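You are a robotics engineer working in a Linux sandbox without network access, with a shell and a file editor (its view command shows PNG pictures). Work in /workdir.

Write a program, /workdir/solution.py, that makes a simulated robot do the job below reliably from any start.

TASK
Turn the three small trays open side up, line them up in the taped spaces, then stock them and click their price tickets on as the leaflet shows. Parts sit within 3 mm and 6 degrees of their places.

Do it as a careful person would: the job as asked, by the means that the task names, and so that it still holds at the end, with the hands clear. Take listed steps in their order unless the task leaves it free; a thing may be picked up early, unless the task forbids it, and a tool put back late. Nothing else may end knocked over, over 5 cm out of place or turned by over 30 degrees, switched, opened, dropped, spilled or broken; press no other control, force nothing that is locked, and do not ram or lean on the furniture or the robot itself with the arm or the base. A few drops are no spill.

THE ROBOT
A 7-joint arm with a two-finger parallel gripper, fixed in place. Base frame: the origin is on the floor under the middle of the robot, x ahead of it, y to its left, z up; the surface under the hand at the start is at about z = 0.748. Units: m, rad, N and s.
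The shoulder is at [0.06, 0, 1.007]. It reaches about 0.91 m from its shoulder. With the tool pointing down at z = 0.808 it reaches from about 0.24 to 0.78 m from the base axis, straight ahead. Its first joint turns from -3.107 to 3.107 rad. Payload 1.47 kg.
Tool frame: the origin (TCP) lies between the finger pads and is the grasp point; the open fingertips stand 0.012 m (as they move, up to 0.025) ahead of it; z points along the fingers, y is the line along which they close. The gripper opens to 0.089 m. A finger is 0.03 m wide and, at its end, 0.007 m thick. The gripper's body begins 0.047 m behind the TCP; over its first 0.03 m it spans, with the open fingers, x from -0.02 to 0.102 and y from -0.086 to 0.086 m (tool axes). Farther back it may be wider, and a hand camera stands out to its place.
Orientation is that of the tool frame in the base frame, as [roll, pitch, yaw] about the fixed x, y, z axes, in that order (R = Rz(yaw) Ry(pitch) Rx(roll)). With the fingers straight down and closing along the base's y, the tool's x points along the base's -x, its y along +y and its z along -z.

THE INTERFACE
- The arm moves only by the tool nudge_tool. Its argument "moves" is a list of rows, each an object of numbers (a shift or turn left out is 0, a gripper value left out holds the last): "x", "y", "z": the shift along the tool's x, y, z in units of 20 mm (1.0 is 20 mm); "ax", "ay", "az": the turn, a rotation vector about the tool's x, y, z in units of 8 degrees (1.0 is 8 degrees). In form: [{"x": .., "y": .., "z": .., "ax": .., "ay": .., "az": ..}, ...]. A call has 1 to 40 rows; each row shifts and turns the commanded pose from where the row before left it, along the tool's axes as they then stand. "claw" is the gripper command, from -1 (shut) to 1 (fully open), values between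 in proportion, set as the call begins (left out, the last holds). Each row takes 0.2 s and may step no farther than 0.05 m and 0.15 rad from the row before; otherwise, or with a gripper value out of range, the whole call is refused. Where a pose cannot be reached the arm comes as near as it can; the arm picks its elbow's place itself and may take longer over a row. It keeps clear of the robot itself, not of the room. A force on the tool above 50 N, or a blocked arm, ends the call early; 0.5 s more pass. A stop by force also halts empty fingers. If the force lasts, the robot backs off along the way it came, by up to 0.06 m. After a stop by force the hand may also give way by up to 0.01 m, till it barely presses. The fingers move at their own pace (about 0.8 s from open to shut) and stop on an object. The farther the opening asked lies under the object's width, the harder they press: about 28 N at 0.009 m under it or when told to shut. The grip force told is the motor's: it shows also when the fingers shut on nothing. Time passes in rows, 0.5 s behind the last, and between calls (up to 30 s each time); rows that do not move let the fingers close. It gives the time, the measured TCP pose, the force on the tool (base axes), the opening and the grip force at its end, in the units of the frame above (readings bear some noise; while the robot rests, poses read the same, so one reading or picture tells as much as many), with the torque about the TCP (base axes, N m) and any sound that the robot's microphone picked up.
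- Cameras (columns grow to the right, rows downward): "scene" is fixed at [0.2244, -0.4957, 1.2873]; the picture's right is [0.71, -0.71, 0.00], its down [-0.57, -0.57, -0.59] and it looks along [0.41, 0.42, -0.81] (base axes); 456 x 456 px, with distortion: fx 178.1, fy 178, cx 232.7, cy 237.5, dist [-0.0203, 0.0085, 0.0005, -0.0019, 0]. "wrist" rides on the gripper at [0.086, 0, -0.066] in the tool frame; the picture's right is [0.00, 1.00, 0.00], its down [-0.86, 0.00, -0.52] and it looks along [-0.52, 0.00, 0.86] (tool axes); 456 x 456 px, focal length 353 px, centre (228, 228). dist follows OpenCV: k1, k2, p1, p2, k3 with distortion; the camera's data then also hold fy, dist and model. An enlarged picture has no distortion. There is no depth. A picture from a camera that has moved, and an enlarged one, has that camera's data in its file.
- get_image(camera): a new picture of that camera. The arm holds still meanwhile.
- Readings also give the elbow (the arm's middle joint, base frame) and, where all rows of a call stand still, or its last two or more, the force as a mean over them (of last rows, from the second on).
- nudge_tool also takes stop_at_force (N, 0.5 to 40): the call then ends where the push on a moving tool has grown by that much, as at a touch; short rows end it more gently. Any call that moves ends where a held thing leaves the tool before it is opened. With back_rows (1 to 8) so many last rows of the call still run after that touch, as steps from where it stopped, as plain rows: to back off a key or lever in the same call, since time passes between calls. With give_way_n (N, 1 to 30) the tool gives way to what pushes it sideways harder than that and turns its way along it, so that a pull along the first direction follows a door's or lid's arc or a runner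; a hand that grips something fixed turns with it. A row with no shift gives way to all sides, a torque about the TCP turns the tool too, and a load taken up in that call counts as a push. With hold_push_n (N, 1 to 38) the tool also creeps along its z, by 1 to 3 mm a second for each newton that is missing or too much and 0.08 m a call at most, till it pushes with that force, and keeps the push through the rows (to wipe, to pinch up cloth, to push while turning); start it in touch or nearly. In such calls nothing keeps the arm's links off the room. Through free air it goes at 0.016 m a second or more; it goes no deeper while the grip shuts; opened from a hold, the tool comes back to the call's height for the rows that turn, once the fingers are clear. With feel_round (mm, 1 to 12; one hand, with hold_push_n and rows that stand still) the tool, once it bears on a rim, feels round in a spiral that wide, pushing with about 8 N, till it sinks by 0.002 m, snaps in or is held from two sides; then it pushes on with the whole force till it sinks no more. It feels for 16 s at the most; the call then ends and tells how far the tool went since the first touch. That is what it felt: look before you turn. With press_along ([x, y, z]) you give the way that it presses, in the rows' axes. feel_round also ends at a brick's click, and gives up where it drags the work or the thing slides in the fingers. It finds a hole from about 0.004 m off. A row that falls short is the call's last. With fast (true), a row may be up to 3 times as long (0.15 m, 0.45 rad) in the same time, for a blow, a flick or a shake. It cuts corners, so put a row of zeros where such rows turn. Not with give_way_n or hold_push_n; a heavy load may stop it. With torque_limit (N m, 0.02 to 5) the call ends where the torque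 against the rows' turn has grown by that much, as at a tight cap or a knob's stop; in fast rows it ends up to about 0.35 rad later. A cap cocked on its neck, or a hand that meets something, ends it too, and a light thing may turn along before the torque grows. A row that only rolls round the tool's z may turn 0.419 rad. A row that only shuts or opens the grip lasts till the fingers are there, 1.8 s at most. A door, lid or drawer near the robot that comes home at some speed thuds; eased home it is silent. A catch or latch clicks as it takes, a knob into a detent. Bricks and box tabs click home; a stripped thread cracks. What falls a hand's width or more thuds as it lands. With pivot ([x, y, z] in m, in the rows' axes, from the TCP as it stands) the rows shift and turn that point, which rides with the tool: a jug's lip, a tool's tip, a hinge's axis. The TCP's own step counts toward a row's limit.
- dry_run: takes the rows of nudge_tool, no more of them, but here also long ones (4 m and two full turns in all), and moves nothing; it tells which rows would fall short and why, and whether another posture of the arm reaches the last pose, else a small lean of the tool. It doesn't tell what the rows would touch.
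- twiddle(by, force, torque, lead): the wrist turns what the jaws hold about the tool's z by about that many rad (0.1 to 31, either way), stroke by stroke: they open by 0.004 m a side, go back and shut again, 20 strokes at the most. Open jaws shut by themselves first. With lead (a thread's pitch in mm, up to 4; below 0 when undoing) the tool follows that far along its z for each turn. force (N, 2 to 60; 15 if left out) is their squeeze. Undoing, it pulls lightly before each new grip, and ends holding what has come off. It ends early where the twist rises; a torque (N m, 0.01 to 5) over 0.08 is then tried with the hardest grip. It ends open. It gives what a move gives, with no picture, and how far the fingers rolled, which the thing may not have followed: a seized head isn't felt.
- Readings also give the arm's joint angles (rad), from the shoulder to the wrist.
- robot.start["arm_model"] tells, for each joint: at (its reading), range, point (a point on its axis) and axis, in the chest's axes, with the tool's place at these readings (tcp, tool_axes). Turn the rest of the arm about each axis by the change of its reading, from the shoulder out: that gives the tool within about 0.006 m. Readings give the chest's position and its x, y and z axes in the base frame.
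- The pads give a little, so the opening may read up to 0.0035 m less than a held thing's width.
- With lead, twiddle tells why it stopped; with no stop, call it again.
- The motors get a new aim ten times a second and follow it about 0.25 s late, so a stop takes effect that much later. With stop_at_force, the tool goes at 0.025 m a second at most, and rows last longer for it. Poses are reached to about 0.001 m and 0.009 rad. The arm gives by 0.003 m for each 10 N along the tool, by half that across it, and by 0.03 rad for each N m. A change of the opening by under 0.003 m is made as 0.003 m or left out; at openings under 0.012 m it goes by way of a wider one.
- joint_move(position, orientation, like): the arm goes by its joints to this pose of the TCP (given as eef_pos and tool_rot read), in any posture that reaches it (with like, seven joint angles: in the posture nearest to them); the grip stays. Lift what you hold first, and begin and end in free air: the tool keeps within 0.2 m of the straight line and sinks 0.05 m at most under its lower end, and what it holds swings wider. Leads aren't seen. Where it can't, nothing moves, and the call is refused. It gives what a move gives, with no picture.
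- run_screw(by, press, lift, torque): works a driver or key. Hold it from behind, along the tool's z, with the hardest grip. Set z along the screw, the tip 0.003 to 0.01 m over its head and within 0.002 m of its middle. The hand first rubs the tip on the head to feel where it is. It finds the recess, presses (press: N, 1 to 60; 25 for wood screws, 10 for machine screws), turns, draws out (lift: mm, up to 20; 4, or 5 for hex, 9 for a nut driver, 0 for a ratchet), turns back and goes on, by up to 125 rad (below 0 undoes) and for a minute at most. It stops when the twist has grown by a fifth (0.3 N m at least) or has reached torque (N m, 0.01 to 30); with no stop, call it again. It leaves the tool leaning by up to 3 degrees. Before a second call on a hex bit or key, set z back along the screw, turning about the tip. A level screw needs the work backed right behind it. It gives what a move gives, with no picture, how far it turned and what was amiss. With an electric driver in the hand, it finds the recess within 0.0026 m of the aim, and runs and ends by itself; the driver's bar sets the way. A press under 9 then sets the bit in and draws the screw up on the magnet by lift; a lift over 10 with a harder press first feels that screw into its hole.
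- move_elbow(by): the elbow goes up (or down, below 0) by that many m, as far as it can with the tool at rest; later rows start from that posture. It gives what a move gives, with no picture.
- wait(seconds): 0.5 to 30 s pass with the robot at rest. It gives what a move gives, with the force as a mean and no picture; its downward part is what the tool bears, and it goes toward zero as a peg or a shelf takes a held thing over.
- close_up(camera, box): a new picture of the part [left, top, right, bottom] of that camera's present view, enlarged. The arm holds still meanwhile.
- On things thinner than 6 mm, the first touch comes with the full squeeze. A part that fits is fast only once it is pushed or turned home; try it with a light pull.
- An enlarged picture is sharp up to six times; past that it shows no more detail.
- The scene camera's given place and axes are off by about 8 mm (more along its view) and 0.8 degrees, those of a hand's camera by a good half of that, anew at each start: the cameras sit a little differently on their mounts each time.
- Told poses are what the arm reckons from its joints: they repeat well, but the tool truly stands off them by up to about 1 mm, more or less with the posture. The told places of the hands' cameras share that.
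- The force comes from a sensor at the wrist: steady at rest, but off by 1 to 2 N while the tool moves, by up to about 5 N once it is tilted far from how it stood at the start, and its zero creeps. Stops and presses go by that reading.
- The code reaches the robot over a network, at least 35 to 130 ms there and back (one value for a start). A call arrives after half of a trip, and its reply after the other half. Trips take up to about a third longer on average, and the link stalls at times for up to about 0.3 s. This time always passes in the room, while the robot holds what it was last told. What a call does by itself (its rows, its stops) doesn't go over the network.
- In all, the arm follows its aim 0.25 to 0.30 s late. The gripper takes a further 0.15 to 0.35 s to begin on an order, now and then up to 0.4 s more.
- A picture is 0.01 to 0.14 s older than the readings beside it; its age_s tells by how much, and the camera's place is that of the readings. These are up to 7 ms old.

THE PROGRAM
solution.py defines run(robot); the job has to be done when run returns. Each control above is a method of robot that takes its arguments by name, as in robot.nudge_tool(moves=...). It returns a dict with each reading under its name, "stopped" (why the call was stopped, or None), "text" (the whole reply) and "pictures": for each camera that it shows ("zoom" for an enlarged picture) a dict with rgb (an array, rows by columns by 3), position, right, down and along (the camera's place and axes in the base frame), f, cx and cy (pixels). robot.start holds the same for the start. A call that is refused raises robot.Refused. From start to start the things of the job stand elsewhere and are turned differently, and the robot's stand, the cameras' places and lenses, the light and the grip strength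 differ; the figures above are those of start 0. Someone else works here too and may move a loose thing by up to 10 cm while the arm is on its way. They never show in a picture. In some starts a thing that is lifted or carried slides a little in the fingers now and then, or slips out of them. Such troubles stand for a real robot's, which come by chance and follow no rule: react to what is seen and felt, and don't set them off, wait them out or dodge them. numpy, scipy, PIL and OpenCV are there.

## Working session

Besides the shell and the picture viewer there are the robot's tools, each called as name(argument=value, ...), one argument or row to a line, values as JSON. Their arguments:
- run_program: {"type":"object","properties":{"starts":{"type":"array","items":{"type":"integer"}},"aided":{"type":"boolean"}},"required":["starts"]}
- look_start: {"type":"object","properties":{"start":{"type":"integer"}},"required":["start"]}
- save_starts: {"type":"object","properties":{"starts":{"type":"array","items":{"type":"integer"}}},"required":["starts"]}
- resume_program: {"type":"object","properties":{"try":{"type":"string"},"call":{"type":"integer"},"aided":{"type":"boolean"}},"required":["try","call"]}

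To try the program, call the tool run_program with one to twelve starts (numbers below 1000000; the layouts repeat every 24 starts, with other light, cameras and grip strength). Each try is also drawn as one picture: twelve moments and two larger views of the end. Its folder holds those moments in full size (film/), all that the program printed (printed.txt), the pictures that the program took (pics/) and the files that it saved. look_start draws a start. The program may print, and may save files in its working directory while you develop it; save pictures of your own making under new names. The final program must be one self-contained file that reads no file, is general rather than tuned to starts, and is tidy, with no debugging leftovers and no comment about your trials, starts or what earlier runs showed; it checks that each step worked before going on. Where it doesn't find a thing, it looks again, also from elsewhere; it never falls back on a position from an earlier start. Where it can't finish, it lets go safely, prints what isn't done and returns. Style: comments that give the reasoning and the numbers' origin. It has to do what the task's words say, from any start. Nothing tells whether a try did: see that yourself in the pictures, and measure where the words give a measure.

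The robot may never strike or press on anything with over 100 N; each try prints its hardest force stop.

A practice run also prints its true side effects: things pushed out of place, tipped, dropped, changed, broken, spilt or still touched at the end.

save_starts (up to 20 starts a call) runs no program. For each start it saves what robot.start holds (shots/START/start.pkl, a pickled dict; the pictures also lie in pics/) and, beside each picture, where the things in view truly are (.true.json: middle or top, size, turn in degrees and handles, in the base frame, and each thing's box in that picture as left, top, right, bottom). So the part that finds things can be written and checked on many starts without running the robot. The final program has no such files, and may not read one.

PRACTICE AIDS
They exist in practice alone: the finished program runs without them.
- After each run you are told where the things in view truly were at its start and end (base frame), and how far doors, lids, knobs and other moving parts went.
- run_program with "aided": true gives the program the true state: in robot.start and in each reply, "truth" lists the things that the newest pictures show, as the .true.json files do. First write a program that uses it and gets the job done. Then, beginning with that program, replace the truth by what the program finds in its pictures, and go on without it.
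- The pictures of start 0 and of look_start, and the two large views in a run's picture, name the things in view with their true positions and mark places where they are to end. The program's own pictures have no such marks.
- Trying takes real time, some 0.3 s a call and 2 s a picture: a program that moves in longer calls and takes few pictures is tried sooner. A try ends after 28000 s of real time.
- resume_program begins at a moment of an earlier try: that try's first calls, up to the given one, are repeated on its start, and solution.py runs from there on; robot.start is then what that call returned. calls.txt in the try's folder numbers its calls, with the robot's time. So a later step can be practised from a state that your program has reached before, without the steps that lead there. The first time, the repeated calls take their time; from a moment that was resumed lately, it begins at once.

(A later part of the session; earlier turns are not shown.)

```bash
cd /workdir && cat src/d_scene.py
```

```text
# --------------------------------------------------------------------------------- the scene

def viewpoint(target, toward, distance, side):
    """The tool's pose with the camera at `distance` from the target, in the direction `toward`,
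    and standing out from the hand toward `side`."""
    up = unit(side - toward * (side @ toward))
    z = np.sin(CAMERA_TILT) * up - np.cos(CAMERA_TILT) * toward
    T = tool_pose(target + distance * toward, np.cross(up, toward), z)
    return T @ pose(-CAMERA)


def leaned(direction, azimuth, angle):
    return turn(np.cross(Z, heading(azimuth)) * angle) @ direction


def over(point, frame, middle, half):
    """Whether a point is over a rectangle that has its middle on the frame's x axis."""
    return (np.abs(apply(inverse(frame), point)[:2] - (middle, 0)) < half).all()


# The usual ways to rest, each with the turn about the frame's z that tells it from the others.
RESTS = {"carton": [("up", 0)], "ticket": [("up", 0), ("lying", 0), ("lying", np.pi)]}


class Scene:
    """What is known of the bench, and how the hand gets about over it and looks at it."""

    def __init__(self, arm):
        self.arm, self.things = arm, []
        self.gain, self.mount = np.ones(3), np.zeros(6)
        self.plate = self.plate_body = self.leaflet = None
        self.clicked = set()        # the colours of the tickets that have held against a pull
        self.surveyed = False       # things that turn up after that may have fallen anyhow
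        self.taken = None           # what has been picked up and not put down
        self.strays = []            # the colours and places that the last picture left unexplained
        self.failures, self.rng = 0, np.random.default_rng(0)
        # Until the plate is found, the hand keeps over everything that may stand on the bench.
        self.ground = Solid.of(((0.2, -1, 0), (1.2, 1, PLATE_TOP + 0.08)))
        self.walls = Solid.of(((0.66, -1, 0), (1.2, 1, PLATE_TOP + 0.27)))
        self.column = Solid.of(((-0.07, -0.07, -0.4), (0.07, 0.07, 0.07))).moved(pose(arm.model.shoulder))

    # What stands where

    def solids(self, *but):
        return sum((thing.solid for thing in self.things if thing not in but), Solid())

    def obstacles(self, *but):
        return self.ground + self.walls + self.column + self.solids(*but)

    def stock(self):
        """The room that the trays' cartons take up, or will."""
        a, b, _ = TRAY_RIM
        return sum((Solid.of(((-a, -b, 0), (a, b, TRAY_FLOOR + CARTON[tray.colour][2]))).moved(tray.frame)
                    for tray in self.all("tray")), Solid())

    def all(self, kind, colour=None):
        return [thing for thing in self.things
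                if thing.kind == kind and colour in (None, thing.colour)]

    def loose(self, *but):
        return [thing for thing in self.things if thing.kind != "tray" and thing not in but]

    def missing(self, colour):
        """The kinds of which not all of that colour are known."""
        return [kind for kind in NUMBER if len(self.all(kind, colour)) < NUMBER[kind]]

    def renew(self, old, new):
        self.things = [thing for thing in self.things + [new] if thing not in (old, None)]
        return new

    def space(self, colour):
        return self.plate @ pose(Y * SPACES[colour] * SPACE_PITCH)

    def outward(self, point):
        """The azimuth of a point as seen from the shoulder."""
        x, y, _ = point - self.arm.model.shoulder
        return np.arctan2(y, x)

    def tray_at(self, point):
        return next((tray for tray in self.all("tray") if over(point, tray.frame, 0, TRAY_RIM[:2])), None)

    def floor(self, point):
        """The height of what a thing at this point rests on; None where nothing can rest."""
        if self.tray_at(point) and self.tray_at(point).state == "up":
            return self.plate[2, 3] + TRAY_FLOOR
        if over(point, self.plate, PLATE_MIDDLE, PLATE_HALF):
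            return self.plate[2, 3]
        on_bench = over(point, self.plate, np.mean(BENCH_X), (np.ptp(BENCH_X) / 2, BENCH_Y))
        on_leaflet = self.leaflet is not None and over(point, self.leaflet, 0.2, (0.195, LEAFLET_HALF))
        return self.plate[2, 3] - PLATE_THICK if on_bench and not on_leaflet else None

    # Getting about

    def whim(self):
        """Added to the costs of choices, so that what has just failed is tried in another way."""
        return 0.5 * self.failures * self.rng.random()

    def clearance(self, postures, body, obstacles):
        """The least gap to the obstacles that the arm, with `body` in its tool frame, leaves."""
        model = self.arm.model
        return min(body.moved(model.forward(postures)[0]).spacing(obstacles),
                   model.links(postures).spacing(self.ground + self.walls + self.solids()))

    def routes(self, start, goal, body, *but, straight=False):
        """Clear ways from one posture to another, each a list of postures with the joints moving
        evenly in between. Where the direct way isn't clear, the arm is first drawn in and up, and
        at last also swung away from the wall. The `straight` ways keep the TCP over the line between the ends, and so over the bench."""
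        model, obstacles = self.arm.model, self.obstacles(*but)
        margin = min(0.012, self.clearance([start, goal], body, obstacles) - 0.001)

        def clear(stops):
            return all(self.clearance(np.linspace(a, b, 3 + int(np.abs(b - a).max() / 0.04)),
                                      body, obstacles) > margin for a, b in zip([start] + stops, stops))

        def drawn_in(q, part, swing):
            return q + part * np.array([-swing * q[0], -0.55 - q[1], -q[2], 1.9 - q[3], 0, 0, 0])

        for rise in (0, 0.03, 0.07, 0.12) if straight else ():
            even = np.linspace(start, goal, 3 + int(np.abs(goal - start).max() / 0.35))
            poses = model.forward(even)[0]
            poses[:, :3, 3] = np.linspace(poses[0, :3, 3], poses[-1, :3, 3], len(even)) + rise * Z
            postures, arrived = model.solve(poses[1:-1], even[1:-1])
            if arrived.all() and all(map(model.in_reach, poses[1:-1])) and clear([*postures, goal]):
                yield [*postures, goal]
        for swing, (first, last) in product((0, 0.7), sorted(product((0, 0.12, 0.3, 0.6, 1), repeat=2), key=sum)):
            stops = [drawn_in(q, part, swing) for q, part in ((start, first), (goal, last)) if part] + [goal]
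            if clear(stops):
                yield stops

    def travel(self, T, posture, load=None):
        """Takes the tool, and a load in its frame, to a pose. No joint turns by more than 1.2 rad
        in one call, so that the robot has no reason to choose another way than the checked one.
        A load goes straight, and in steps of 60 mm, which are slow: should it slip, it isn't flung
        off the bench."""
        arm = self.arm
        body = hand(max(arm.opening, round(arm.gap, 3))) + (load or Solid())
        stops = next(self.routes(arm.posture, posture, body, straight=bool(load)), None)
        if stops is None:
            raise Trouble("no clear way there")
        postures = []
        for a, b in zip([arm.posture] + stops, stops):
            length = apart(*arm.model.forward([a, b])[0]) if load else 0
            postures += list(np.linspace(a, b, 2 + int(max(np.abs(b - a).max() / 1.2, length / 0.06)))[1:])
        for stop, q in zip([*arm.model.forward(postures)[0][:-1], T], postures):
            arm.swing(stop, q)

    def postures_along(self, path, near=None):
        """Postures along a path of tool poses; None if the arm can't follow it. They are sought
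        from either end: close to the robot, the path's end may need the elbow swung aside."""
        model, obstacles = self.arm.model, self.ground + self.walls + self.solids()
        for way in (1, -1):
            for start in model.postures(path[::way][0], self.arm.posture if near is None else near):
                postures = model.follow(start, path[::way])
                if postures is not None and model.links(postures).spacing(obstacles) > 0.005:
                    return postures[::way]
        return None

    def posture_for(self, path, body, obstacles, margin):
        """The same, if `body` (in the tool frame) also keeps a margin to the obstacles."""
        if all(map(self.arm.model.in_reach, path)) and body.moved(path).spacing(obstacles) > margin:
            return self.postures_along(path)
        return None

    def back_off(self):
        """After trouble: sets down what the hand may hold, opens a little, and rises."""
        arm = self.arm
        for _ in range(3):
            try:
                arm.call(arm.robot.wait, seconds=0.5)
                if arm.holding:
                    height = arm.aim[2, 3] - PLATE_TOP + PLATE_THICK
                    low, bench = (shifted(arm.aim, -Z * max(0, height - left)) for left in (0.2, 0))
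                    arm.slide(low, pressing=True)
                    arm.slide(bench, step=0.003, stop_at_force=4, pressing=True)
                    arm.grip(min(OPEN, arm.gap + 0.008))
                back = arm.aim @ pose(-0.02 * Z)
                arm.slide(back, shifted(back @ pose(-0.02 * Z), 0.06 * Z), step=0.01, pressing=True)
                return
            except Trouble as trouble:
                print(f"While backing off: {trouble}.")

    # Looking

    def snap(self):
        """A picture from where the hand is."""
        screen = fingers(round(self.arm.gap, 3)).moved(self.arm.tool)
        return View(self.arm.picture(), screen, self.gain, self.mount)

    def go_look(self, target, distance, toward=Z, side=None):
        """Takes the camera to see the target from a direction, or as nearly so as the arm can.
        The sides lie 10 degrees off the plate's edges: pixel rows along an edge make it step.
        With the elbow bent by over 2.55 rad the hand would come too near the arm itself."""
        arm, outward = self.arm, self.outward(target)
        sides = np.arange(10, 360, 40) * DEG if side is None else side + np.array([0, 20, -20]) * DEG
        present = np.arctan2(arm.tool[1, 0], arm.tool[0, 0])
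        trials = []
        for lean, azimuth, farther in product(range(-40, 41, 10), sides, (0, 0.06)):
            cost = (abs(lean) / 10 + farther * 20 + 0.15 * abs(wrap(azimuth - present))
                    + 0.3 * abs(wrap(azimuth - (outward if side is None else side))) + self.whim())
            trials.append((cost, viewpoint(target, leaned(toward, outward, lean * DEG),
                                           distance + farther, heading(azimuth))))
        obstacles = self.obstacles()
        for _, T in sorted(trials, key=lambda trial: trial[0]):
            postures = self.posture_for([T], hand(OPEN), obstacles, 0.02)
            if (postures is not None and postures[0, 3] < 2.55
                    and next(self.routes(arm.posture, postures[0], hand(OPEN)), None)):
                arm.grip(OPEN)
                return self.travel(T, postures[0])
        raise Trouble("no place to look from")

    def view(self, target, distance, toward=Z):
        self.go_look(target, distance, toward)
        return self.snap()

    def look(self, target, distance, toward=Z):
        self.notice(self.view(target, distance, toward))

    def in_plain_sight(self, point, view):
        """What stands in a tray shows well only from above that tray."""
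        tray = self.tray_at(point)
        return not tray or np.linalg.norm((view.eye - tray.place)[:2]) < 0.08

    def notice(self, view):
        """Brings the cartons and tickets up to date with a picture. Those that it shows well are
        fitted anew. One that no longer fits is kept only if its colour is still there and nothing
        explains that better: a lamp's sheen can hide half of a carton."""
        doubtful = []
        for thing in self.loose():
            others = self.obstacles(thing)
            if self.in_plain_sight(thing.place, view) and cover(thing, view, others)[0] > 0.75:
                fit = refine(thing, [view], others, reaches=(0.004, 0.0015, 0.001))
                coloured = cover(fit, view, others)[1]
                sure = fit.quality > 0.85 and coloured > 0.3
                self.renew(thing, fit if sure else None)
                if not sure and coloured > (0.3 if fit.quality > 0.6 else 0.7):
                    doubtful.append(fit if fit.quality > 0.6 else replace(thing, quality=0.6))
        self.strays = []
        for colour in SPACES:
            self.discover(view, colour)
        for thing in doubtful:
            rivals = [other for other in self.loose()
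                      if other.colour == thing.colour and other.solid.spacing(thing.solid) < -0.003]
            if all(other.quality < thing.quality for other in rivals):
                self.things = [other for other in self.things if other not in rivals] + [thing]

    def discover(self, view, colour):
        """Adds the things behind the patches of a colour that no known thing explains."""
        pixel = view.pixel(view.on_level(view.centre, PLATE_TOP))
        unknown = np.ones(view.clear.shape, np.uint8)
        for thing in self.all("carton", colour) + self.all("ticket", colour):
            if cover(thing, view, Solid())[1] > 0.3:
                unknown &= 1 - view.draw(thing.parts())
        for _ in range(10):
            # Opening by 12 mm drops the tape, and the fringes left round known things.
            evidence = view.patches[colour] * unknown
            left = cv2.morphologyEx(np.uint8(evidence * view.clear > 0.5), cv2.MORPH_OPEN, disc(0.006 / pixel))
            count, labels, stats, middles = cv2.connectedComponentsWithStats(left)
            i = 1 + stats[1:, 4].argmax() if count > 1 else 0
            if not i or stats[i, 4] * pixel ** 2 < 0.0009:      # a tray's sticker is 6 cm2
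                return
            patch, others = np.uint8(labels == i), self.solids()
            middle = view.on_level(middles[i], PLATE_TOP + 0.02)
            level = self.floor(middle)
            if level is not None and self.in_plain_sight(middle, view):
                reach = max(0.025, stats[i, 2:4].max() * pixel / 2 - 0.02)
                thing = identify(colour, view.on_level(middles[i], level + 0.02) - 0.02 * Z, reach,
                                 [view], evidence * cv2.dilate(patch, disc(0.020 / pixel)), others)
                # A carton that the picture cuts off may pass for a ticket.
                cut = (patch > cv2.erode(view.clear, disc(3), borderValue=0)).any()
                if (thing and (view.draw(thing.parts()) & patch).any() and cover(thing, view, others)[0] > 0.7
                        and thing.solid.spacing(others) > -0.006 and not (cut and thing.kind == "ticket")):
                    self.things.append(replace(thing, new=self.surveyed))
                    patch = view.draw(thing.parts())
                else:
                    self.strays.append((colour, middle))
            unknown &= 1 - patch

    def examine(self, colour, place, guess=None):
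        """Looks at a place from above and from the sides, and makes out the thing of that colour
        there and how it lies. It is first taken to be the `guess`, resting as usual."""
        yaw = yaw_of(guess.frame if guess else self.plate)
        views = [self.view(place, 0.28)]
        views += [self.view(place, 0.28, leaned(Z, yaw + side, 28 * DEG)) for side in (0, np.pi)]
        others, fits = self.obstacles(guess), []
        if guess and guess.state != "askew":
            fits = [refine(replace(guess, state=state, frame=guess.frame @ spun(Z * half)), views, others)
                    for state, half in RESTS[guess.kind]]
        elif guess:
            fits = [refine(guess, views, others, level=False)]
        best = max(fits, key=lambda fit: fit.quality, default=None)
        LOG('examine', colour, guess and guess.kind, [round(f.quality, 2) for f in fits], apply(inverse(self.plate), place) * 1e3)
        if not best or best.quality < 0.85:
            views += [self.view(place, 0.28, leaned(Z, yaw + side * np.pi / 2, 28 * DEG)) for side in (1, -1)]
            self.renew(guess, None)
            fits = [refine(fit, views, others, level=fit.state != "askew") for fit in fits]
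            fits += self.tumbled(colour, place, views)
            best = max(fits, key=lambda fit: fit.quality - 0.1 * (fit.state == "askew"), default=None)
        self.renew(guess, None)
        KEEP(self, views, colour, place, guess)
        if not best or best.quality < 0.6:
            return None
        if best.kind == "carton":
            if best.state == "askew":
                views += [self.view(apply(best.body, best.middle), 0.28, unit(Z + 0.6 * end * best.body[:3, 0]))
                          for end in (1, -1)]
            quarters = quarter_turns(best, views, others)
            if quarters:
                rolled = best.body @ about(best.middle, X * quarters * np.pi / 2)
                best = refine(replace(best, state="askew", frame=rolled), views, others, level=False)
        best = self.at_rest(best, views, others)
        if best.kind == "ticket" and best.state == "up" and label_side(best, views) < 0:
            best = replace(best, frame=best.frame @ spun(Z * np.pi))
        LOG('examined', str(best), best.state, best.quality, apply(inverse(self.plate), best.place) * 1e3, 'z', best.body[:3, 2], 'x', best.body[:3, 0])
        SHOW(self, views, [best], 'exam')
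        return self.renew(None, replace(best, new=False))

    def make_sure(self, things):
        """Examines those that one picture from above doesn't settle."""
        for thing in things:
            if thing.new or thing.quality < 0.8:
                self.examine(thing.colour, thing.place, thing)

    def tumbled(self, colour, place, views):
        """Fits, in any pose, of the things of that colour that aren't known to be elsewhere."""
        known = sum((thing.solid for thing in self.loose() if thing.colour == colour), Solid())
        others, middle, fits = self.obstacles(), np.r_[place[:2], PLATE_TOP + 0.02], []
        lines = [sight_lines(view, middle, colour, known, others) for view in views]
        found = [pair for kind in self.missing(colour) or NUMBER
                 for pair in tumble(Thing(kind, colour, "askew", pose(middle)), lines, self.rng)[:5]]
        for score, thing in found:
            if score > max(0.4, max(found, key=lambda pair: pair[0])[0] - 0.1):
                fits.append(refine(thing, views, others, level=False))
        LOG('tumbled', [(t.kind[0], round(float(s), 2)) for s, t in found], [round(f.quality, 2) for f in fits])
        return [fit for fit in fits if fit.solid.spacing(others) > -0.008]

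    def at_rest(self, thing, views, others):
        """A thing that was fitted as askew, in its usual state if it is in one."""
        for state, half in RESTS[thing.kind] if thing.state == "askew" else ():
            frame = thing.body @ spun(Z * half) @ inverse(LAID if state == "lying" else np.eye(4))
            level = self.floor(frame[:3, 3])
            if frame[2, 2] > np.cos(10 * DEG) and level is not None and abs(frame[2, 3] - level) < 0.006:
                fit = refine(replace(thing, state=state, frame=flat(*frame[:2, 3], level, yaw_of(frame))), views, others)
                if fit.quality > thing.quality - 0.12:
                    return fit
        return thing

    def survey(self):
        """Looks over the strip behind the plate from end to end, and beside the plate's ends."""
        start = np.sign(apply(inverse(self.plate), self.arm.tool[:3, 3])[1]) or 1
        for y in start * np.linspace(0.5, -0.5, 6):
            self.look(apply(self.plate, (0.20 - 0.06 * (abs(y) > 0.4), y, 0)), 0.42)
        self.surveyed = True

    def search(self, colour, found, start):
        """Looks over the whole bench, beginning near `start`, till a thing of that colour is
        `found`; the second time at a slant, which moves a lamp's sheen."""
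        places = [apply(self.plate, (x, k * SPACE_PITCH, 0)) for x in (0, 0.19, 0.36) for k in range(-2, 3)]
        places.sort(key=lambda place: np.linalg.norm((place - start)[:2]))
        tried = []
        for toward, place in product((Z, leaned(Z, 1.0, -10 * DEG)), places):
            if found():
                break
            self.look(place, 0.42, toward)
            for stray in [stray for shade, stray in self.strays if shade == colour]:
                if not found() and all(np.linalg.norm(stray - other) > 0.02 for other in tried):
                    tried.append(stray)
                    self.examine(colour, stray)
        return found()

    def get_bearings(self):
        """Finds the plate, the camera's mount, the leaflet and the trays."""
        arm, shots = self.arm, []

        def shoot(target, distance, side, lean=0):
            self.go_look(target, distance, leaned(Z, side * DEG, lean * DEG), side * DEG)
            shots.append((arm.picture(), arm.tool))

        def views():
            return [View(picture, fingers(OPEN).moved(tool), self.gain, self.mount) for picture, tool in shots]

        for x in (0.53, 0.42, 0.60):
            for y, side in ((0.25, 12), (0, -8), (-0.25, -12)):
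                shoot(np.array([x, y, PLATE_TOP]), 0.53, side)
            self.gain = white_balance([picture for picture, _ in shots])
            score, plate = find_plate(views())
            if score > 0.6:     # a plate scores 0.9 to 1.4
                break
        else:
            raise Trouble("the plate isn't to be seen")
        overviews = len(shots)
        self.furnish(plate)
        self.walls += Solid.of(((-0.2, -0.6, 0), (0.3, 0.6, 0.08)),
                               ((0.24, -0.6, 0), (0.5, 0.6, 0.27))).moved(plate)
        # Views with the camera on all sides of the hand tell its mount from the plate's place.
        for distance in (0.30, 0.36):
            for y, side, lean in ((-0.119, -110, -10), (-0.119, -20, 31), (0, 35, 10),
                                  (0.119, 20, 31), (0.119, 110, -10)):
                shoot(apply(plate, (0.02, y, 0)), distance, side, lean)
            self.plate, self.mount, miss = calibrate(views(), plate, shots[0][1])
            if miss < 0.4:      # a good fit misses by 0.2 px
                break
        else:
            raise Trouble("the tape can't be made out")
        for x in (0.26, 0.34):
            for y in (0.2, -0.2):
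                shoot(apply(self.plate, (x, y, 0)), 0.42, 8, -8)
            self.leaflet = find_leaflet(views(), self.plate)
            if self.leaflet is not None:
                break
        self.furnish(self.plate)
        for colour in SPACES:
            middle = self.space(colour)[:3, 3]
            near = sorted(views()[:overviews], key=lambda view: np.linalg.norm(view.eye - middle))
            tray = find_tray(near[:2], middle, 0.1)
            self.things.append(replace(tray or Thing("tray", colour, "down", self.space(colour)),
                                       colour=colour))

    def furnish(self, plate):
        """Sets up the fixed obstacles: bench, plate and studs; wall and leaflet."""
        (a, b), low = PLATE_HALF, -PLATE_THICK
        spans = [((BENCH_X[0], -1, low - 0.1), (1, 1, low)),
                 ((PLATE_MIDDLE - a, -b, low), (PLATE_MIDDLE + a, b, 0))]
        spans += [((STUD_X - 0.003, k * SPACE_PITCH + y - 0.003, 0),
                   (STUD_X + 0.003, k * SPACE_PITCH + y + 0.003, STUD_HEIGHT))
                  for k in SPACES.values() for y in (-0.025, 0.025)]
        self.ground, self.plate_body = Solid.of(*spans).moved(plate), Solid.of(spans[1]).moved(plate)
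        self.walls = Solid.of(((-0.4, BENCH_Y, low), (1, 1, 1))).moved(plate)
        if self.leaflet is not None:    # all that lies behind its face, with 3 mm to spare
            half = LEAFLET_HALF + 0.003
            sheet = Solid.of(((-0.003, -half, 0), (0.2, half, LEAFLET_LENGTH)))
            self.walls += sheet.moved(self.leaflet @ spun(Y * LEAFLET_LEAN))
```

```bash
cd /workdir && sed -n 60,300p src/b_vision.py
```

```text
            cv2.fillConvexPoly(mask, cv2.convexHull(np.int32(np.round(uv * 8))), 1, shift=3)
        return mask

    @cached_property
    def clear(self):
        """1 where the screen doesn't hide the view; 4 px are added for the blur."""
        return 1 - cv2.dilate(self.draw(self.screen.corners()), disc(4)).astype(np.float32)

    def at(self, image, points):
        """An image's values at a 2D array of points; NaN where they can't be seen."""
        uv = self.project(points)
        return np.where(sample(self.clear, uv) > 0.5, sample(image, uv), np.nan)

    @cached_property
    def masks(self):
        """How surely each pixel belongs to a kind of surface, from 0 to 1. The measures are
        ratios, so shade doesn't matter. The bench reads up to 0.14 as yellow and the plate up
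        to 0.17 as blue; the parts read 0.5 or more, and about 0.3 under a lamp's sheen."""
        soft = cv2.GaussianBlur(self.rgb, (0, 0), 0.8)
        (r, g, b), bright = soft.transpose(2, 0, 1), soft.max(2) + 15
        green = ramp((g - np.maximum(r, b)) / bright, 0.06, 0.22)
        yellow = ramp((g - b - np.abs(r - 1.08 * g)) / bright, 0.18, 0.34) * (1 - green)
        blue = ramp((b - g) / bright, 0.19, 0.31) * (b > r)
        pale = ramp(soft.min(2) / bright, 0.72, 0.82)
        return {"green": green, "yellow": yellow, "blue": blue, "pale": pale,
                "bench": ramp((r - b) / bright, 0.04, 0.20)}

    @cached_property
    def patches(self):
        """The masks of the parts' colours with the print filled in: holes of up to 25 cm2,
        unless the bench shows through them."""
        area = self.pixel(self.on_level(self.centre, PLATE_TOP)) ** 2
        patches = {}
        for colour in SPACES:
            mask = np.uint8(self.masks[colour] > 0.5)
            rings, tree = cv2.findContours(mask, cv2.RETR_CCOMP, cv2.CHAIN_APPROX_SIMPLE)
            holes = [ring for i, ring in enumerate(rings)
                     if tree[0, i, 3] >= 0 and cv2.contourArea(ring) * area < 0.0025]
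            filled = cv2.drawContours(np.zeros_like(mask), holes, -1, 1, -1)
            patches[colour] = np.maximum(self.masks[colour], filled * (self.masks["bench"] < 0.9))
        return patches

    def across(self, image, points, along, outward, reach):
        """Profiles of an image across edges, in steps of a quarter pixel, `reach` pixels to both
        sides. Gives the profiles, their pixel places and the edges' normals in the picture."""
        uv = self.project(points)
        normal = unit(self.project(points + 1e-3 * along) - uv)[:, ::-1] * (1, -1)
        side = ((self.project(points + 1e-3 * outward) - uv) * normal).sum(1)
        normal *= np.where(side < 0, -1, 1)[:, None]
        steps = np.arange(-round(4 * reach), round(4 * reach) + 1) / 4
        places = uv[:, None] + steps[:, None] * normal[:, None]
        values = sample(image, places)
        values[~(sample(self.clear, places) > 0.5)] = np.nan
        return values, places, normal


# A ticket in its body's frame: on the underside of its foot, with z up the card.
TICKET = Solid.of(((-FOOT_WIDTH / 2, -TICKET_LENGTH / 2, 0),
                   (FOOT_WIDTH / 2, TICKET_LENGTH / 2, FOOT_HEIGHT)),
                  ((-CARD / 2, -TICKET_LENGTH / 2, FOOT_HEIGHT),
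                   (CARD / 2, TICKET_LENGTH / 2, TICKET_HEIGHT)))
LAID = pose((-TICKET_HEIGHT / 2, 0, FOOT_WIDTH / 2 * np.cos(LYING) + FOOT_HEIGHT * np.sin(LYING)),
            turn(Y * (np.pi / 2 + LYING)))


def tray_hull():
    """Points on an upright tray's outside: rounded rectangles at the rim and round the fillet."""
    rings = [(*TRAY_RIM, TRAY_HEIGHT - HANDLE - down) for down in (0.001, 0.003)]
    for angle in np.linspace(0, np.pi / 2, 4):
        rings.append((*(np.array(TRAY_BASE) - TRAY_FILLET * (1 - np.cos(angle))),
                      TRAY_FILLET * (1 - np.sin(angle))))
    angles = np.repeat(np.arange(4), 8) * np.pi / 2 + np.tile(np.linspace(0, np.pi / 2, 8), 4)
    arc = np.c_[np.cos(angles), np.sin(angles)]
    corner = np.repeat([(1, 1), (-1, 1), (-1, -1), (1, -1)], 8, axis=0)
    return np.vstack([np.c_[corner * (a - r, b - r) + r * arc, np.full(32, z)]
                      for a, b, r, z in rings])


def tray_walls():
    """An upright tray as boxes: its floor, its handles, and eight leaning walls (four of them for
    the corners) that are as thick as the rim."""
    (a, b, r), rim = TRAY_RIM, TRAY_HEIGHT - HANDLE
    solid = Solid.of(((-0.055, -0.085, 0), (0.055, 0.085, TRAY_FLOOR)),
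                     *[((-0.045, end * (b - 0.005), rim), (0.045, end * b, TRAY_HEIGHT))
                       for end in (-1, 1)])
    for angle in np.arange(8) * np.pi / 4:
        x, y, _ = np.sign(heading(angle).round(3))
        half = r * np.tan(np.pi / 8) + (a - r) * (x == 0) + (b - r) * (y == 0)
        top = flat(x * (a - r), y * (b - r), rim, angle) @ pose(r * X, turn(Y * TRAY_LEAN))
        solid += Solid.of(((-0.006, -half, -rim), (0, half, 0))).moved(top)
    return solid


TRAY_HULL, TRAY_WALLS = tray_hull(), tray_walls()


@dataclass(eq=False)
class Thing:
    """A carton, ticket or tray. Its frame lies on the surface that it rests on. x is the long
    way of a carton; a standing ticket's faces look along x, a lying one's card points along x."""
    kind: str
    colour: str
    state: str          # "up" as it is to end, "lying" (a ticket), "down" (a tray), or "askew"
    frame: np.ndarray   # if askew, the body's frame
    quality: float = 0.0
    new: bool = False   # it has turned up or been let fall, and may lie anyhow

    def __str__(self):
        return f"{self.colour} {self.kind}"

    @property
    def place(self):
        return self.frame[:3, 3]

    @property
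    def body(self):
        """The frame that is fixed in the thing: the same as `frame` while it stands up."""
        if self.state == "down":
            return self.frame @ pose(Z * TRAY_HEIGHT, turn(Y * np.pi))
        return self.frame @ LAID if self.state == "lying" else self.frame

    @property
    def middle(self):
        """In the body's frame."""
        return np.vstack(self.shape.corners()).max(0) * Z / 2

    @cached_property
    def shape(self):
        """In the body's frame."""
        if self.kind != "carton":
            return TICKET if self.kind == "ticket" else TRAY_WALLS
        length, width, height = CARTON[self.colour]
        return Solid.of(((-length / 2, -width / 2, 0), (length / 2, width / 2, height)))

    @cached_property
    def solid(self):
        return self.shape.moved(self.body)

    def parts(self):
        """Convex parts, each as points."""
        return [apply(self.body, TRAY_HULL)] if self.kind == "tray" else self.solid.corners()

    def outline(self, view):
        """Points on the outline as that view sees it, 3 px apart, with their edges' directions
        and outward directions."""
        found = []
        for points in self.parts():
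            uv = np.clip(view.project(points), -2000, 2000)
            ring = cv2.convexHull(uv.astype(np.float32), returnPoints=False).ravel()
            ends = np.roll(ring, -1)
            marks = np.r_[0, np.cumsum(np.linalg.norm(uv[ends] - uv[ring], axis=1))]
            edge, part = np.divmod(np.interp(np.arange(1.5, marks[-1], 3), marks,
                                             np.arange(len(marks))), 1)
            start, way = points[ring][np.int32(edge)], (points[ends] - points[ring])[np.int32(edge)]
            at = start + part[:, None] * way
            found.append(np.stack([at, unit(way), unit(at - points.mean(0))], 1))
        at, along, outward = np.vstack(found).transpose(1, 0, 2)
        keep = np.ones(len(at), bool)
        if self.kind == "ticket":       # drop what lies against the ticket's other part
            normal = unit(np.cross(at - view.eye, along))
            beside = at + 0.0003 * normal * np.sign((normal * outward).sum(1))[:, None]
            keep = ~self.solid.hides(view.eye, beside + 0.5 * (beside - view.eye))
        elif self.kind == "tray":       # the hull leaves the handles out
            x, y, z = np.abs(apply(inverse(self.body), at)).T
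            keep = (x > 0.048) | (y < 0.08) | (z < 0.03)
        return at[keep], along[keep], outward[keep]


def edges_of(thing, view, reach, others):
    """Looks for the thing's outline within `reach` of where it is expected. From afar the edge of
    its colour counts; from near, the steepest step in the picture, which blur doesn't shift.
    Gives the points found, their pixel places and normals, and how many were visible, of all."""
    at, along, outward = thing.outline(view)
    if not len(at):
        return at, np.zeros((0, 2)), np.zeros((0, 2)), 0, 0
    span = max(reach / view.pixel(thing.place), 1.5) + 3
    if thing.kind == "tray":
        values, places, normal = view.across(view.rgb.min(2), at, along, outward, span)
        strength = -slope(values) / 6
    elif reach > 0.002:
        values, places, normal = view.across(view.masks[thing.colour], at, along, outward, span)
        strength = -slope(values) / 0.07
        strength[:, :-8] *= 1 - values[:, 8:]
    else:
        values, places, normal = view.across(view.rgb, at, along, outward, span)
        strength = np.linalg.norm(slope(values), axis=2) / 5
    strength, places = strength[:, 12:-12], places[:, 12:-12]
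    visible = np.isfinite(strength).all(1) & ~others.hides(view.eye, at + 0.002 * Z)
    strength = np.nan_to_num(strength)
    best = (strength * (1 - 0.3 * np.linspace(-1, 1, strength.shape[1]) ** 2)).argmax(1)
    rows = np.arange(len(at))
    found = visible & (strength[rows, best] > 1) & (best > 0) & (best < strength.shape[1] - 1)
    return at[found], places[rows, best][found], normal[found], visible.sum(), len(at)


def refine(thing, views, others=Solid(), reaches=(0.008, 0.005, 0.003, 0.0015, 0.001), level=True):
    """Fits a thing's frame to its outline; if `level`, it keeps its height and its lean. In a
    blurred picture the whole outline may lie up to 0.8 px in or out, so that is fitted too. The
    thing's quality becomes the share of the visible outline that lies on an edge."""
    free = [0, 1, 5, 6] if level else list(range(7))

    def motion(x):
        step = np.zeros(7)
        step[free] = x
        return shifted(about(thing.place, step[3:6] / 0.04), step[:3])

    def misses(x):      # in pixels; a weak pull holds what the edges leave free
        T, swell = motion(x), 0.8 * np.tanh(x[-1] / 0.0005)
        return np.concatenate([((view.project(apply(T, at)) - uv) * normal).sum(1) + swell
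                               for view, at, uv, normal, _, _ in seen] + [x / 0.01])

    for reach in reaches:
        seen = [(view, *edges_of(thing, view, reach, others)) for view in views]
        if sum(len(s[1]) for s in seen) < 12:
            return replace(thing, quality=0.0)
        scale = max(0.4, reach / views[0].pixel(thing.place) / 4)
        fit = least_squares(misses, np.zeros(len(free)), loss="cauchy", f_scale=scale,
                            x_scale=1e-3, ftol=1e-4)
        thing = replace(thing, frame=motion(fit.x) @ thing.frame)
    close = max(1.0, 0.0007 / views[0].pixel(thing.place))
    visible = max(sum(s[4] for s in seen), 0.5 * max(s[5] for s in seen))
    return replace(thing, quality=float((np.abs(fit.fun[:-len(free)]) < close).sum() / visible))


def match(thing, view, evidence, reach, hollow=False):
    """Tries the thing at every yaw, within `reach` of its place. The score is the evidence inside
    its outline (if hollow, just inside) less that in a 5 mm band around it. Gives the best
    (score, thing) of each half turn."""
    radius, step = (0.16, 3) if thing.kind == "tray" else (0.075, 10)
    rise = {"tray": 0.045, "carton": 0.03, "ticket": 0.01}[thing.kind] * Z     # of its outline
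    pixel, middle = view.pixel(thing.place + rise), view.project(thing.place + rise)
    shrink = max(1, round(0.002 / pixel))
    band = disc(max(2, 0.005 / pixel / shrink))
    half, slack = (int(length / pixel / shrink) + 2 for length in (radius, reach))
    origin, size = np.round(middle - (half + slack) * shrink), 2 * (half + slack)
    # What is out of sight counts as 0.4: a little against the thing, inside and in the band.
    known = np.float32((evidence - 0.4) * view.clear)
    window = cv2.resize(cv2.warpAffine(known, np.c_[np.eye(2), -origin], (size * shrink,) * 2),
                        (size, size), interpolation=cv2.INTER_AREA)
    best = {}
    for degrees in range(0, 360 if thing.state == "lying" else 180, step):
```

```bash
cd /workdir && cat src/e_plan.py src/g_cartons.py
```

```text
# ------------------------------------------------------------------------ taking and putting

LIFT = 0.085        # takes a thing from the bench 10 mm over the trays' handles
# The opening asked lies so far under a thing's width. That presses a soft carton with 15 N; the
# full 28 N would dent it.
SQUEEZE = 0.0065


@dataclass(eq=False)
class Grip:
    """A way to take a thing, with the tool's pose in its body's frame."""
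    cost: float
    width: float
    tool: np.ndarray


@dataclass(eq=False)
class Goal:
    """Where a thing is to rest, and its body's frame as the fingers let go."""
    cost: float
    thing: Thing
    body: np.ndarray


@dataclass(eq=False)
class Reach:
    """One end of a move: the hand's way down, its opening, and what the tightness there costs."""
    path: np.ndarray
    opening: float
    cost: float
    postures: np.ndarray = None


@dataclass(eq=False)
class Move:
    cost: float
    thing: Thing
    grip: Grip
    goal: Goal
    take: Reach
    put: Reach


def pinch(cost, width, tip, y, z):
    """The grips, with the camera on either side, that have the fingertips' middle at `tip`."""
    return [Grip(cost, width, tool_pose(tip - z * fingertip(width), side * y, z)) for side in (1, -1)]


def way_down(T, load, others):
    """From above to a tool pose, in the plane of the pads; at a slant if the load lies under an
    overhang there. None if it can't get out."""
    for slant in (0, 20 * DEG, -20 * DEG):
        up = turn(T[:3, 1] * slant) @ unit(Z - T[2, 1] * T[:3, 1])
        path = between(shifted(T, LIFT * up), T, 6)
        if load.moved(path).spacing(others, 0) > load.moved(T).spacing(others, 0) - 0.003:
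            return path
    return None


def reach_for(scene, thing, body, T, width, *but):
    """The way down to a tool pose at a thing whose body's frame is `body`, with the opening that
    leaves the most room; None if there is no room. Gaps under 6 mm cost, but not those to the
    ground, whose height is known to a millimetre."""
    if T[2, 2] > -0.3 or not scene.arm.model.in_reach(T):
        return None
    others, own = scene.walls + scene.column + scene.solids(thing, *but), thing.shape.moved(body)
    shut = hand(width).moved(T)
    if (shut.spacing(scene.ground) < 0.0005 or own.spacing(others) < -0.004
            or PALM.moved(T).spacing(scene.stock()) < 0.003):
        return None
    path, most, rooms = way_down(T, own.moved(inverse(T)), others), shut.spacing(others, 0.006), []
    if path is None or most <= 0:
        return None
    for side in (0.012, 0.0065, 0.004, 0.0018):
        opening = round(min(width + 2 * side, OPEN), 4)
        swept = hand(opening).moved(path)
        if swept.spacing(scene.ground) > 0.0005:
            rooms.append((min(most, swept.spacing(others + own, 0.006)), opening))
            if rooms[-1][0] == most:
                break
    room, opening = max(rooms, default=(0, 0))
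    return Reach(path, opening, (0.006 - room) / 0.002) if room > 0.0005 else None


def with_postures(scene, reach, near):
    postures = scene.postures_along(reach.path, near)
    if postures is None:
        return None
    return replace(reach, postures=postures, cost=reach.cost + scene.arm.model.strain(postures[-1], near))


def taking(scene, thing, grip, *but):
    """The hand's way to a grip, with the arm's postures, or None."""
    take = reach_for(scene, thing, thing.body, thing.body @ grip.tool, grip.width, *but)
    return with_postures(scene, take, scene.arm.posture) if take else None


def can_take(scene, grips, *but):
    """Tells of a goal whether the thing could be taken from there by one of the grips."""
    return lambda goal: any(taking(scene, goal.thing, grip, *but) for grip in grips)


def load_of(thing, grip):
    return thing.shape.moved(inverse(grip.tool))


def plan_move(scene, thing, grips, goals, wanted=lambda goal: True):
    """The cheapest move of a thing by one of the grips to one of the goals, or None. A goal has to
    be `wanted` too, which is asked last because it may take long."""
    grips, goals = (sorted([replace(choice, cost=choice.cost + scene.whim()) for choice in choices],
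                           key=lambda choice: choice.cost) for choices in (grips, goals))
    best, wanted = None, lru_cache(None)(wanted)
    for grip in grips:
        if not goals or best and grip.cost + goals[0].cost >= best.cost:
            break
        take = taking(scene, thing, grip)
        for goal in goals if take else []:
            cost = grip.cost + take.cost + goal.cost
            if best and cost >= best.cost:
                break
            put = reach_for(scene, thing, goal.body, goal.body @ grip.tool, grip.width)
            if not put or best and cost + put.cost >= best.cost or not wanted(goal):
                continue
            put = with_postures(scene, put, take.postures[0])
            if not put or best and cost + put.cost >= best.cost:
                continue
            body = hand(grip.width) + load_of(thing, grip)
            if next(scene.routes(take.postures[0], put.postures[0], body, thing, straight=True), None):
                best = Move(cost + put.cost, thing, grip, goal, take, put)
    return best


def free_goals(scene, thing, state, lie=np.eye(4)):
    """Goals on the bench behind the plate and beside its ends; `lie` is the frame of a thing that
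    is to be askew, on such a spot. The cheapest have much room round them, and are near the thing,
    far from the bench's open edges, and 0.55 m from the shoulder, where the hand can lean any way."""
    spots = [(x, y) for x in (0.17, 0.205) for y in np.arange(-0.52, 0.53, 0.04)]
    spots += [(x, y) for x in np.arange(-0.11, 0.14, 0.04) for y in (-0.51, 0.51)]
    others, patch = scene.walls + scene.solids(thing), Solid.of(((-0.04, -0.04, 0), (0.04, 0.04, 0.05)))
    goals = []
    for x, y in spots:
        spot = scene.plate @ pose((x, y, -PLATE_THICK))
        room, place = patch.moved(spot).spacing(others, 0.04), spot[:3, 3]
        if room > 0.015:
            radius = np.linalg.norm((place - scene.arm.model.shoulder)[:2])
            cost = (30 * (0.04 - room) + 3 * apart(spot, thing.frame) + 8 * abs(radius - 0.55)
                    + 15 * max(0, 0.15 - x + BENCH_X[0]) + 15 * max(0, 0.15 - y - BENCH_Y))
            for degrees in range(0, 360, 30):
                resting = replace(thing, state=state, frame=spot @ spun(Z * degrees * DEG) @ lie,
                                  new="askew" in (state, thing.state))
                goals.append(Goal(cost, resting, resting.body))
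    return goals


def holds(arm, width):
    """Whether the fingers are shut on something that wide. The pads give by up to 3.5 mm."""
    return arm.holding and width - 0.0045 < arm.gap < width + 0.003


def take(scene, move):
    """Shuts the fingers on the thing. A last picture on the way shows whether it is still there;
    being at a slant, that picture is true to 3 mm only."""
    arm, thing, path = scene.arm, move.thing, move.take.path
    scene.travel(path[0], move.take.postures[0])
    arm.grip(move.take.opening)
    view, others = scene.snap(), scene.obstacles(thing)
    fit = refine(thing, [view], others, reaches=(0.003, 0.0015, 0.001))
    share, coloured = cover(fit, view, others)
    LOG('hover', fit.quality, share, coloured, (inverse(thing.frame) @ fit.frame)[:2, 3] * 1e3, wrap(yaw_of(fit.frame) - yaw_of(thing.frame)) / DEG); SHOW(scene, view, [fit], 'hover')
    if share > 0.3 and (fit.quality < 0.45 or coloured < 0.25 or not near(fit.frame, thing.frame, 0.004, 5)):
        scene.notice(view)
        raise Trouble(f"the {thing} isn't where it was")
    arm.slide(path[1])
    if arm.slide(path[-1], step=0.004, stop_at_force=5) and apart(arm.tool, path[-1]) > 0.003:
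        raise Trouble(f"the fingers met something at the {thing}")
    arm.grip(move.grip.width - SQUEEZE if move.grip.width > 0.02 else 0)
    DBG(scene, 'shut')
    if not holds(arm, move.grip.width):
        raise Trouble(f"the fingers missed the {thing}")
    scene.renew(thing, None)
    scene.taken = thing


def bring(scene, move):
    """Lifts the held thing and carries it over its place."""
    arm = scene.arm
    arm.slide(move.take.path[-2], step=0.005)
    arm.slide(move.take.path[0], step=0.015)
    DBG(scene, 'lifted')
    if holds(arm, move.grip.width):
        scene.travel(move.put.path[0], move.put.postures[0], load_of(move.thing, move.grip))
    if not holds(arm, move.grip.width):
        raise Trouble(f"the {move.thing} has slipped")


def let_go(scene, move):
    arm = scene.arm
    DBG(scene, 'put')
    arm.grip(move.put.opening)
    scene.renew(None, move.goal.thing)
    scene.taken = None
    arm.slide(move.put.path[-2], step=0.006)
    arm.slide(move.put.path[0], step=0.02)


def put(scene, move):
    """Sets the held thing down. It is let go 0.5 mm over its place: pressing it on would push it
    aside, as the arm gives askew."""
    arm, path = scene.arm, shifted(move.put.path, 0.0005 * Z)
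    arm.slide(path[1])
    if arm.slide(path[-2], step=0.005, stop_at_force=5) or (
            arm.slide(path[-1], step=0.002, stop_at_force=3) and apart(arm.tool, path[-1]) > 0.012):
        raise Trouble(f"the {move.thing} met something over its place")
    let_go(scene, move)


def carry(scene, move, finish=put):
    """Makes a move. If it fails with the thing still in the hand, that goes back where it was.
    For a small correction the thing is raised by just 2 mm."""
    arm, start, end = scene.arm, move.take.path[-1], move.put.path[-1]
    LOG('MOVE', move.thing.kind, move.thing.colour, move.thing.state, '->', move.goal.thing.state, 'cost', move.cost, 'grip', move.grip.cost, 'tilt', np.arccos(-move.take.path[-1][2, 2]) / DEG, np.arccos(-move.put.path[-1][2, 2]) / DEG, 'open', move.take.opening * 1e3, move.put.opening * 1e3, 'rooms', move.take.cost, move.put.cost, 'from', apply(inverse(scene.plate), move.thing.place) * 1e3, 'to', apply(inverse(scene.plate), move.goal.thing.place) * 1e3)
    take(scene, move)
    if finish is put and apart(start, end) < 0.012 and np.linalg.norm(twist(start, end)) < 15 * DEG:
        arm.slide(shifted(start, 0.002 * Z), shifted(end, 0.002 * Z), shifted(end, 0.0005 * Z), step=0.002)
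        return let_go(scene, move)
    try:
        bring(scene, move)
        finish(scene, move)
        scene.failures = 0
    except Trouble:
        if holds(arm, move.grip.width):
            arm.slide(shifted(arm.tool, Z * max(0.005, move.put.path[0][2, 3] - arm.tool[2, 3])), step=0.01)
            scene.travel(move.take.path[0], move.take.postures[0], load_of(move.thing, move.grip))
            put(scene, replace(move, goal=Goal(0, move.thing, move.thing.body), put=move.take))
        raise



# --------------------------------------------------------------------------------- the cartons

SLOTS = (0, 1, -1)


def carton_grips(carton, tilts=range(-60, 61, 12), alongs=(0, 0.02, -0.02), quarters=0):
    """Across the carton from above (once it is rolled by so many quarter turns), 20 mm deep, or
    6.5 mm deep, with the thin fingertips alone, where it is tight. The hand may tilt along it."""
    _, width, height = np.array(CARTON[carton.colour])[[0, 2, 1] if quarters % 2 else [0, 1, 2]]
    rolled, grips = turn(X * quarters * np.pi / 2), []
    for tilt, along, deep in product(tilts, alongs, (True, False)):
        z = turn(Y * tilt * DEG) @ -Z
        depth = 0.020 if deep else 0.008 * -z[2] - 0.007 * abs(z[0]) - 0.0015     # the rib stays out
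        tip = np.array([along, 0, (height - depth) / 2]) + z * depth / 2 / max(-z[2], 0.5)
        if depth > 0:
            grips += pinch(abs(tilt) / 24 + 100 * abs(along) + 4 * (not deep), width,
                           carton.middle + rolled @ tip, rolled @ Y, rolled @ z)
    return grips


def slot(scene, colour, number):
    """A carton's place in its tray: halfway between where the tray is and where it should be."""
    tray, space = scene.all("tray", colour)[0], scene.space(colour)
    return between(facing(tray.frame, space), space, 3)[1] @ pose((0, number * CARTON_PITCH, TRAY_FLOOR))


def slot_goals(carton, frame, asides=(0,)):
    """The place, either way round. Set down a little aside, a carton needs a second move."""
    frames = [(2.5 * bool(aside), frame @ flat(0, aside, 0, yaw)) for aside in asides for yaw in (0, np.pi)]
    return [Goal(cost, replace(carton, frame=frame), frame) for cost, frame in frames]


def carton_at(scene, colour, frame):
    """The carton of that colour that is nearer to this place than to the next, or None."""
    return next((carton for carton in scene.all("carton", colour)
                 if near(carton.frame, frame, CARTON_PITCH / 2 - 0.002, 45)), None)


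def fetch_carton(scene, colour, frame):
    """Brings the loose carton that is easiest to take. If none can be brought in one move, one is
    first set down where it can be taken from straight above."""
    def loose():
        placed = [carton_at(scene, colour, slot(scene, colour, number)) for number in SLOTS]
        return [carton for carton in scene.all("carton", colour) if carton not in placed]

    def move_of(carton):
        grips = carton_grips(carton)
        return (plan_move(scene, carton, grips, slot_goals(carton, frame, (0, 0.004, -0.004)))
                or plan_move(scene, carton, grips, free_goals(scene, carton, "up")))

    def effort(carton):
        move = move_of(carton)
        return move.cost + 10 * (scene.tray_at(move.goal.thing.place) is None) if move else 100 + scene.whim()

    if not scene.search(colour, loose, scene.arm.tool[:3, 3]):
        raise Trouble(f"a {colour} carton isn't to be found")
    place = min(loose(), key=effort).place
    scene.look(place, 0.30)
    scene.make_sure([carton for carton in loose() if apart(carton.frame, pose(place)) < 0.04])
    carton = min(loose(), key=lambda carton: apart(carton.frame, pose(place)), default=None)
    if not carton or apart(carton.frame, pose(place)) > 0.04:
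        scene.look(place, 0.45)
    elif carton.state == "up":
        move = move_of(carton)
        carry(scene, move) if move else free_up(scene, carton)


def stock_tray(scene, colour, allowed=0.0015):
    """Fills the middle place first, and puts a carton right before the next one stands beside it.
    A carton has to be within 3 mm and 6 degrees; the aim is half of that, at first."""
    for tries in range(16):
        clear_up(scene)
        line_up_tray(scene, colour, allowed + 0.0001)
        tray = scene.all("tray", colour)[0]
        scene.make_sure([thing for thing in scene.loose() if scene.tray_at(thing.place) is tray])
        if any(thing.state == "askew" for thing in scene.loose()):
            continue
        frames = [slot(scene, colour, number) for number in SLOTS]
        places = [(frame, carton_at(scene, colour, frame)) for frame in frames]
        LOG('stock', colour, [((inverse(frame) @ carton.frame)[:2, 3] * 1e3, round(float(off_by(frame, carton.frame)[1] / DEG), 1), round(carton.quality, 2)) for frame, carton in places if carton])
        wrong = [(frame, carton) for frame, carton in places
                 if not (carton and near(carton.frame, frame, allowed if tries < 8 else 0.0022, 3))]
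        if not wrong:
            return
        frame, carton = min(wrong, key=lambda place: place[1] is None)
        filled = Thing("carton", colour, "up", frame).solid
        if any(thing.solid.spacing(filled) < 0.002 for thing in scene.loose(carton)):
            make_room(scene, filled, 0.002, carton)
        elif carton:
            move = plan_move(scene, carton, carton_grips(carton), slot_goals(carton, frame))
            carry(scene, move) if move else free_up(scene, carton)
        else:
            fetch_carton(scene, colour, frame)
    raise Trouble(f"the {colour} cartons don't come to their places")
```

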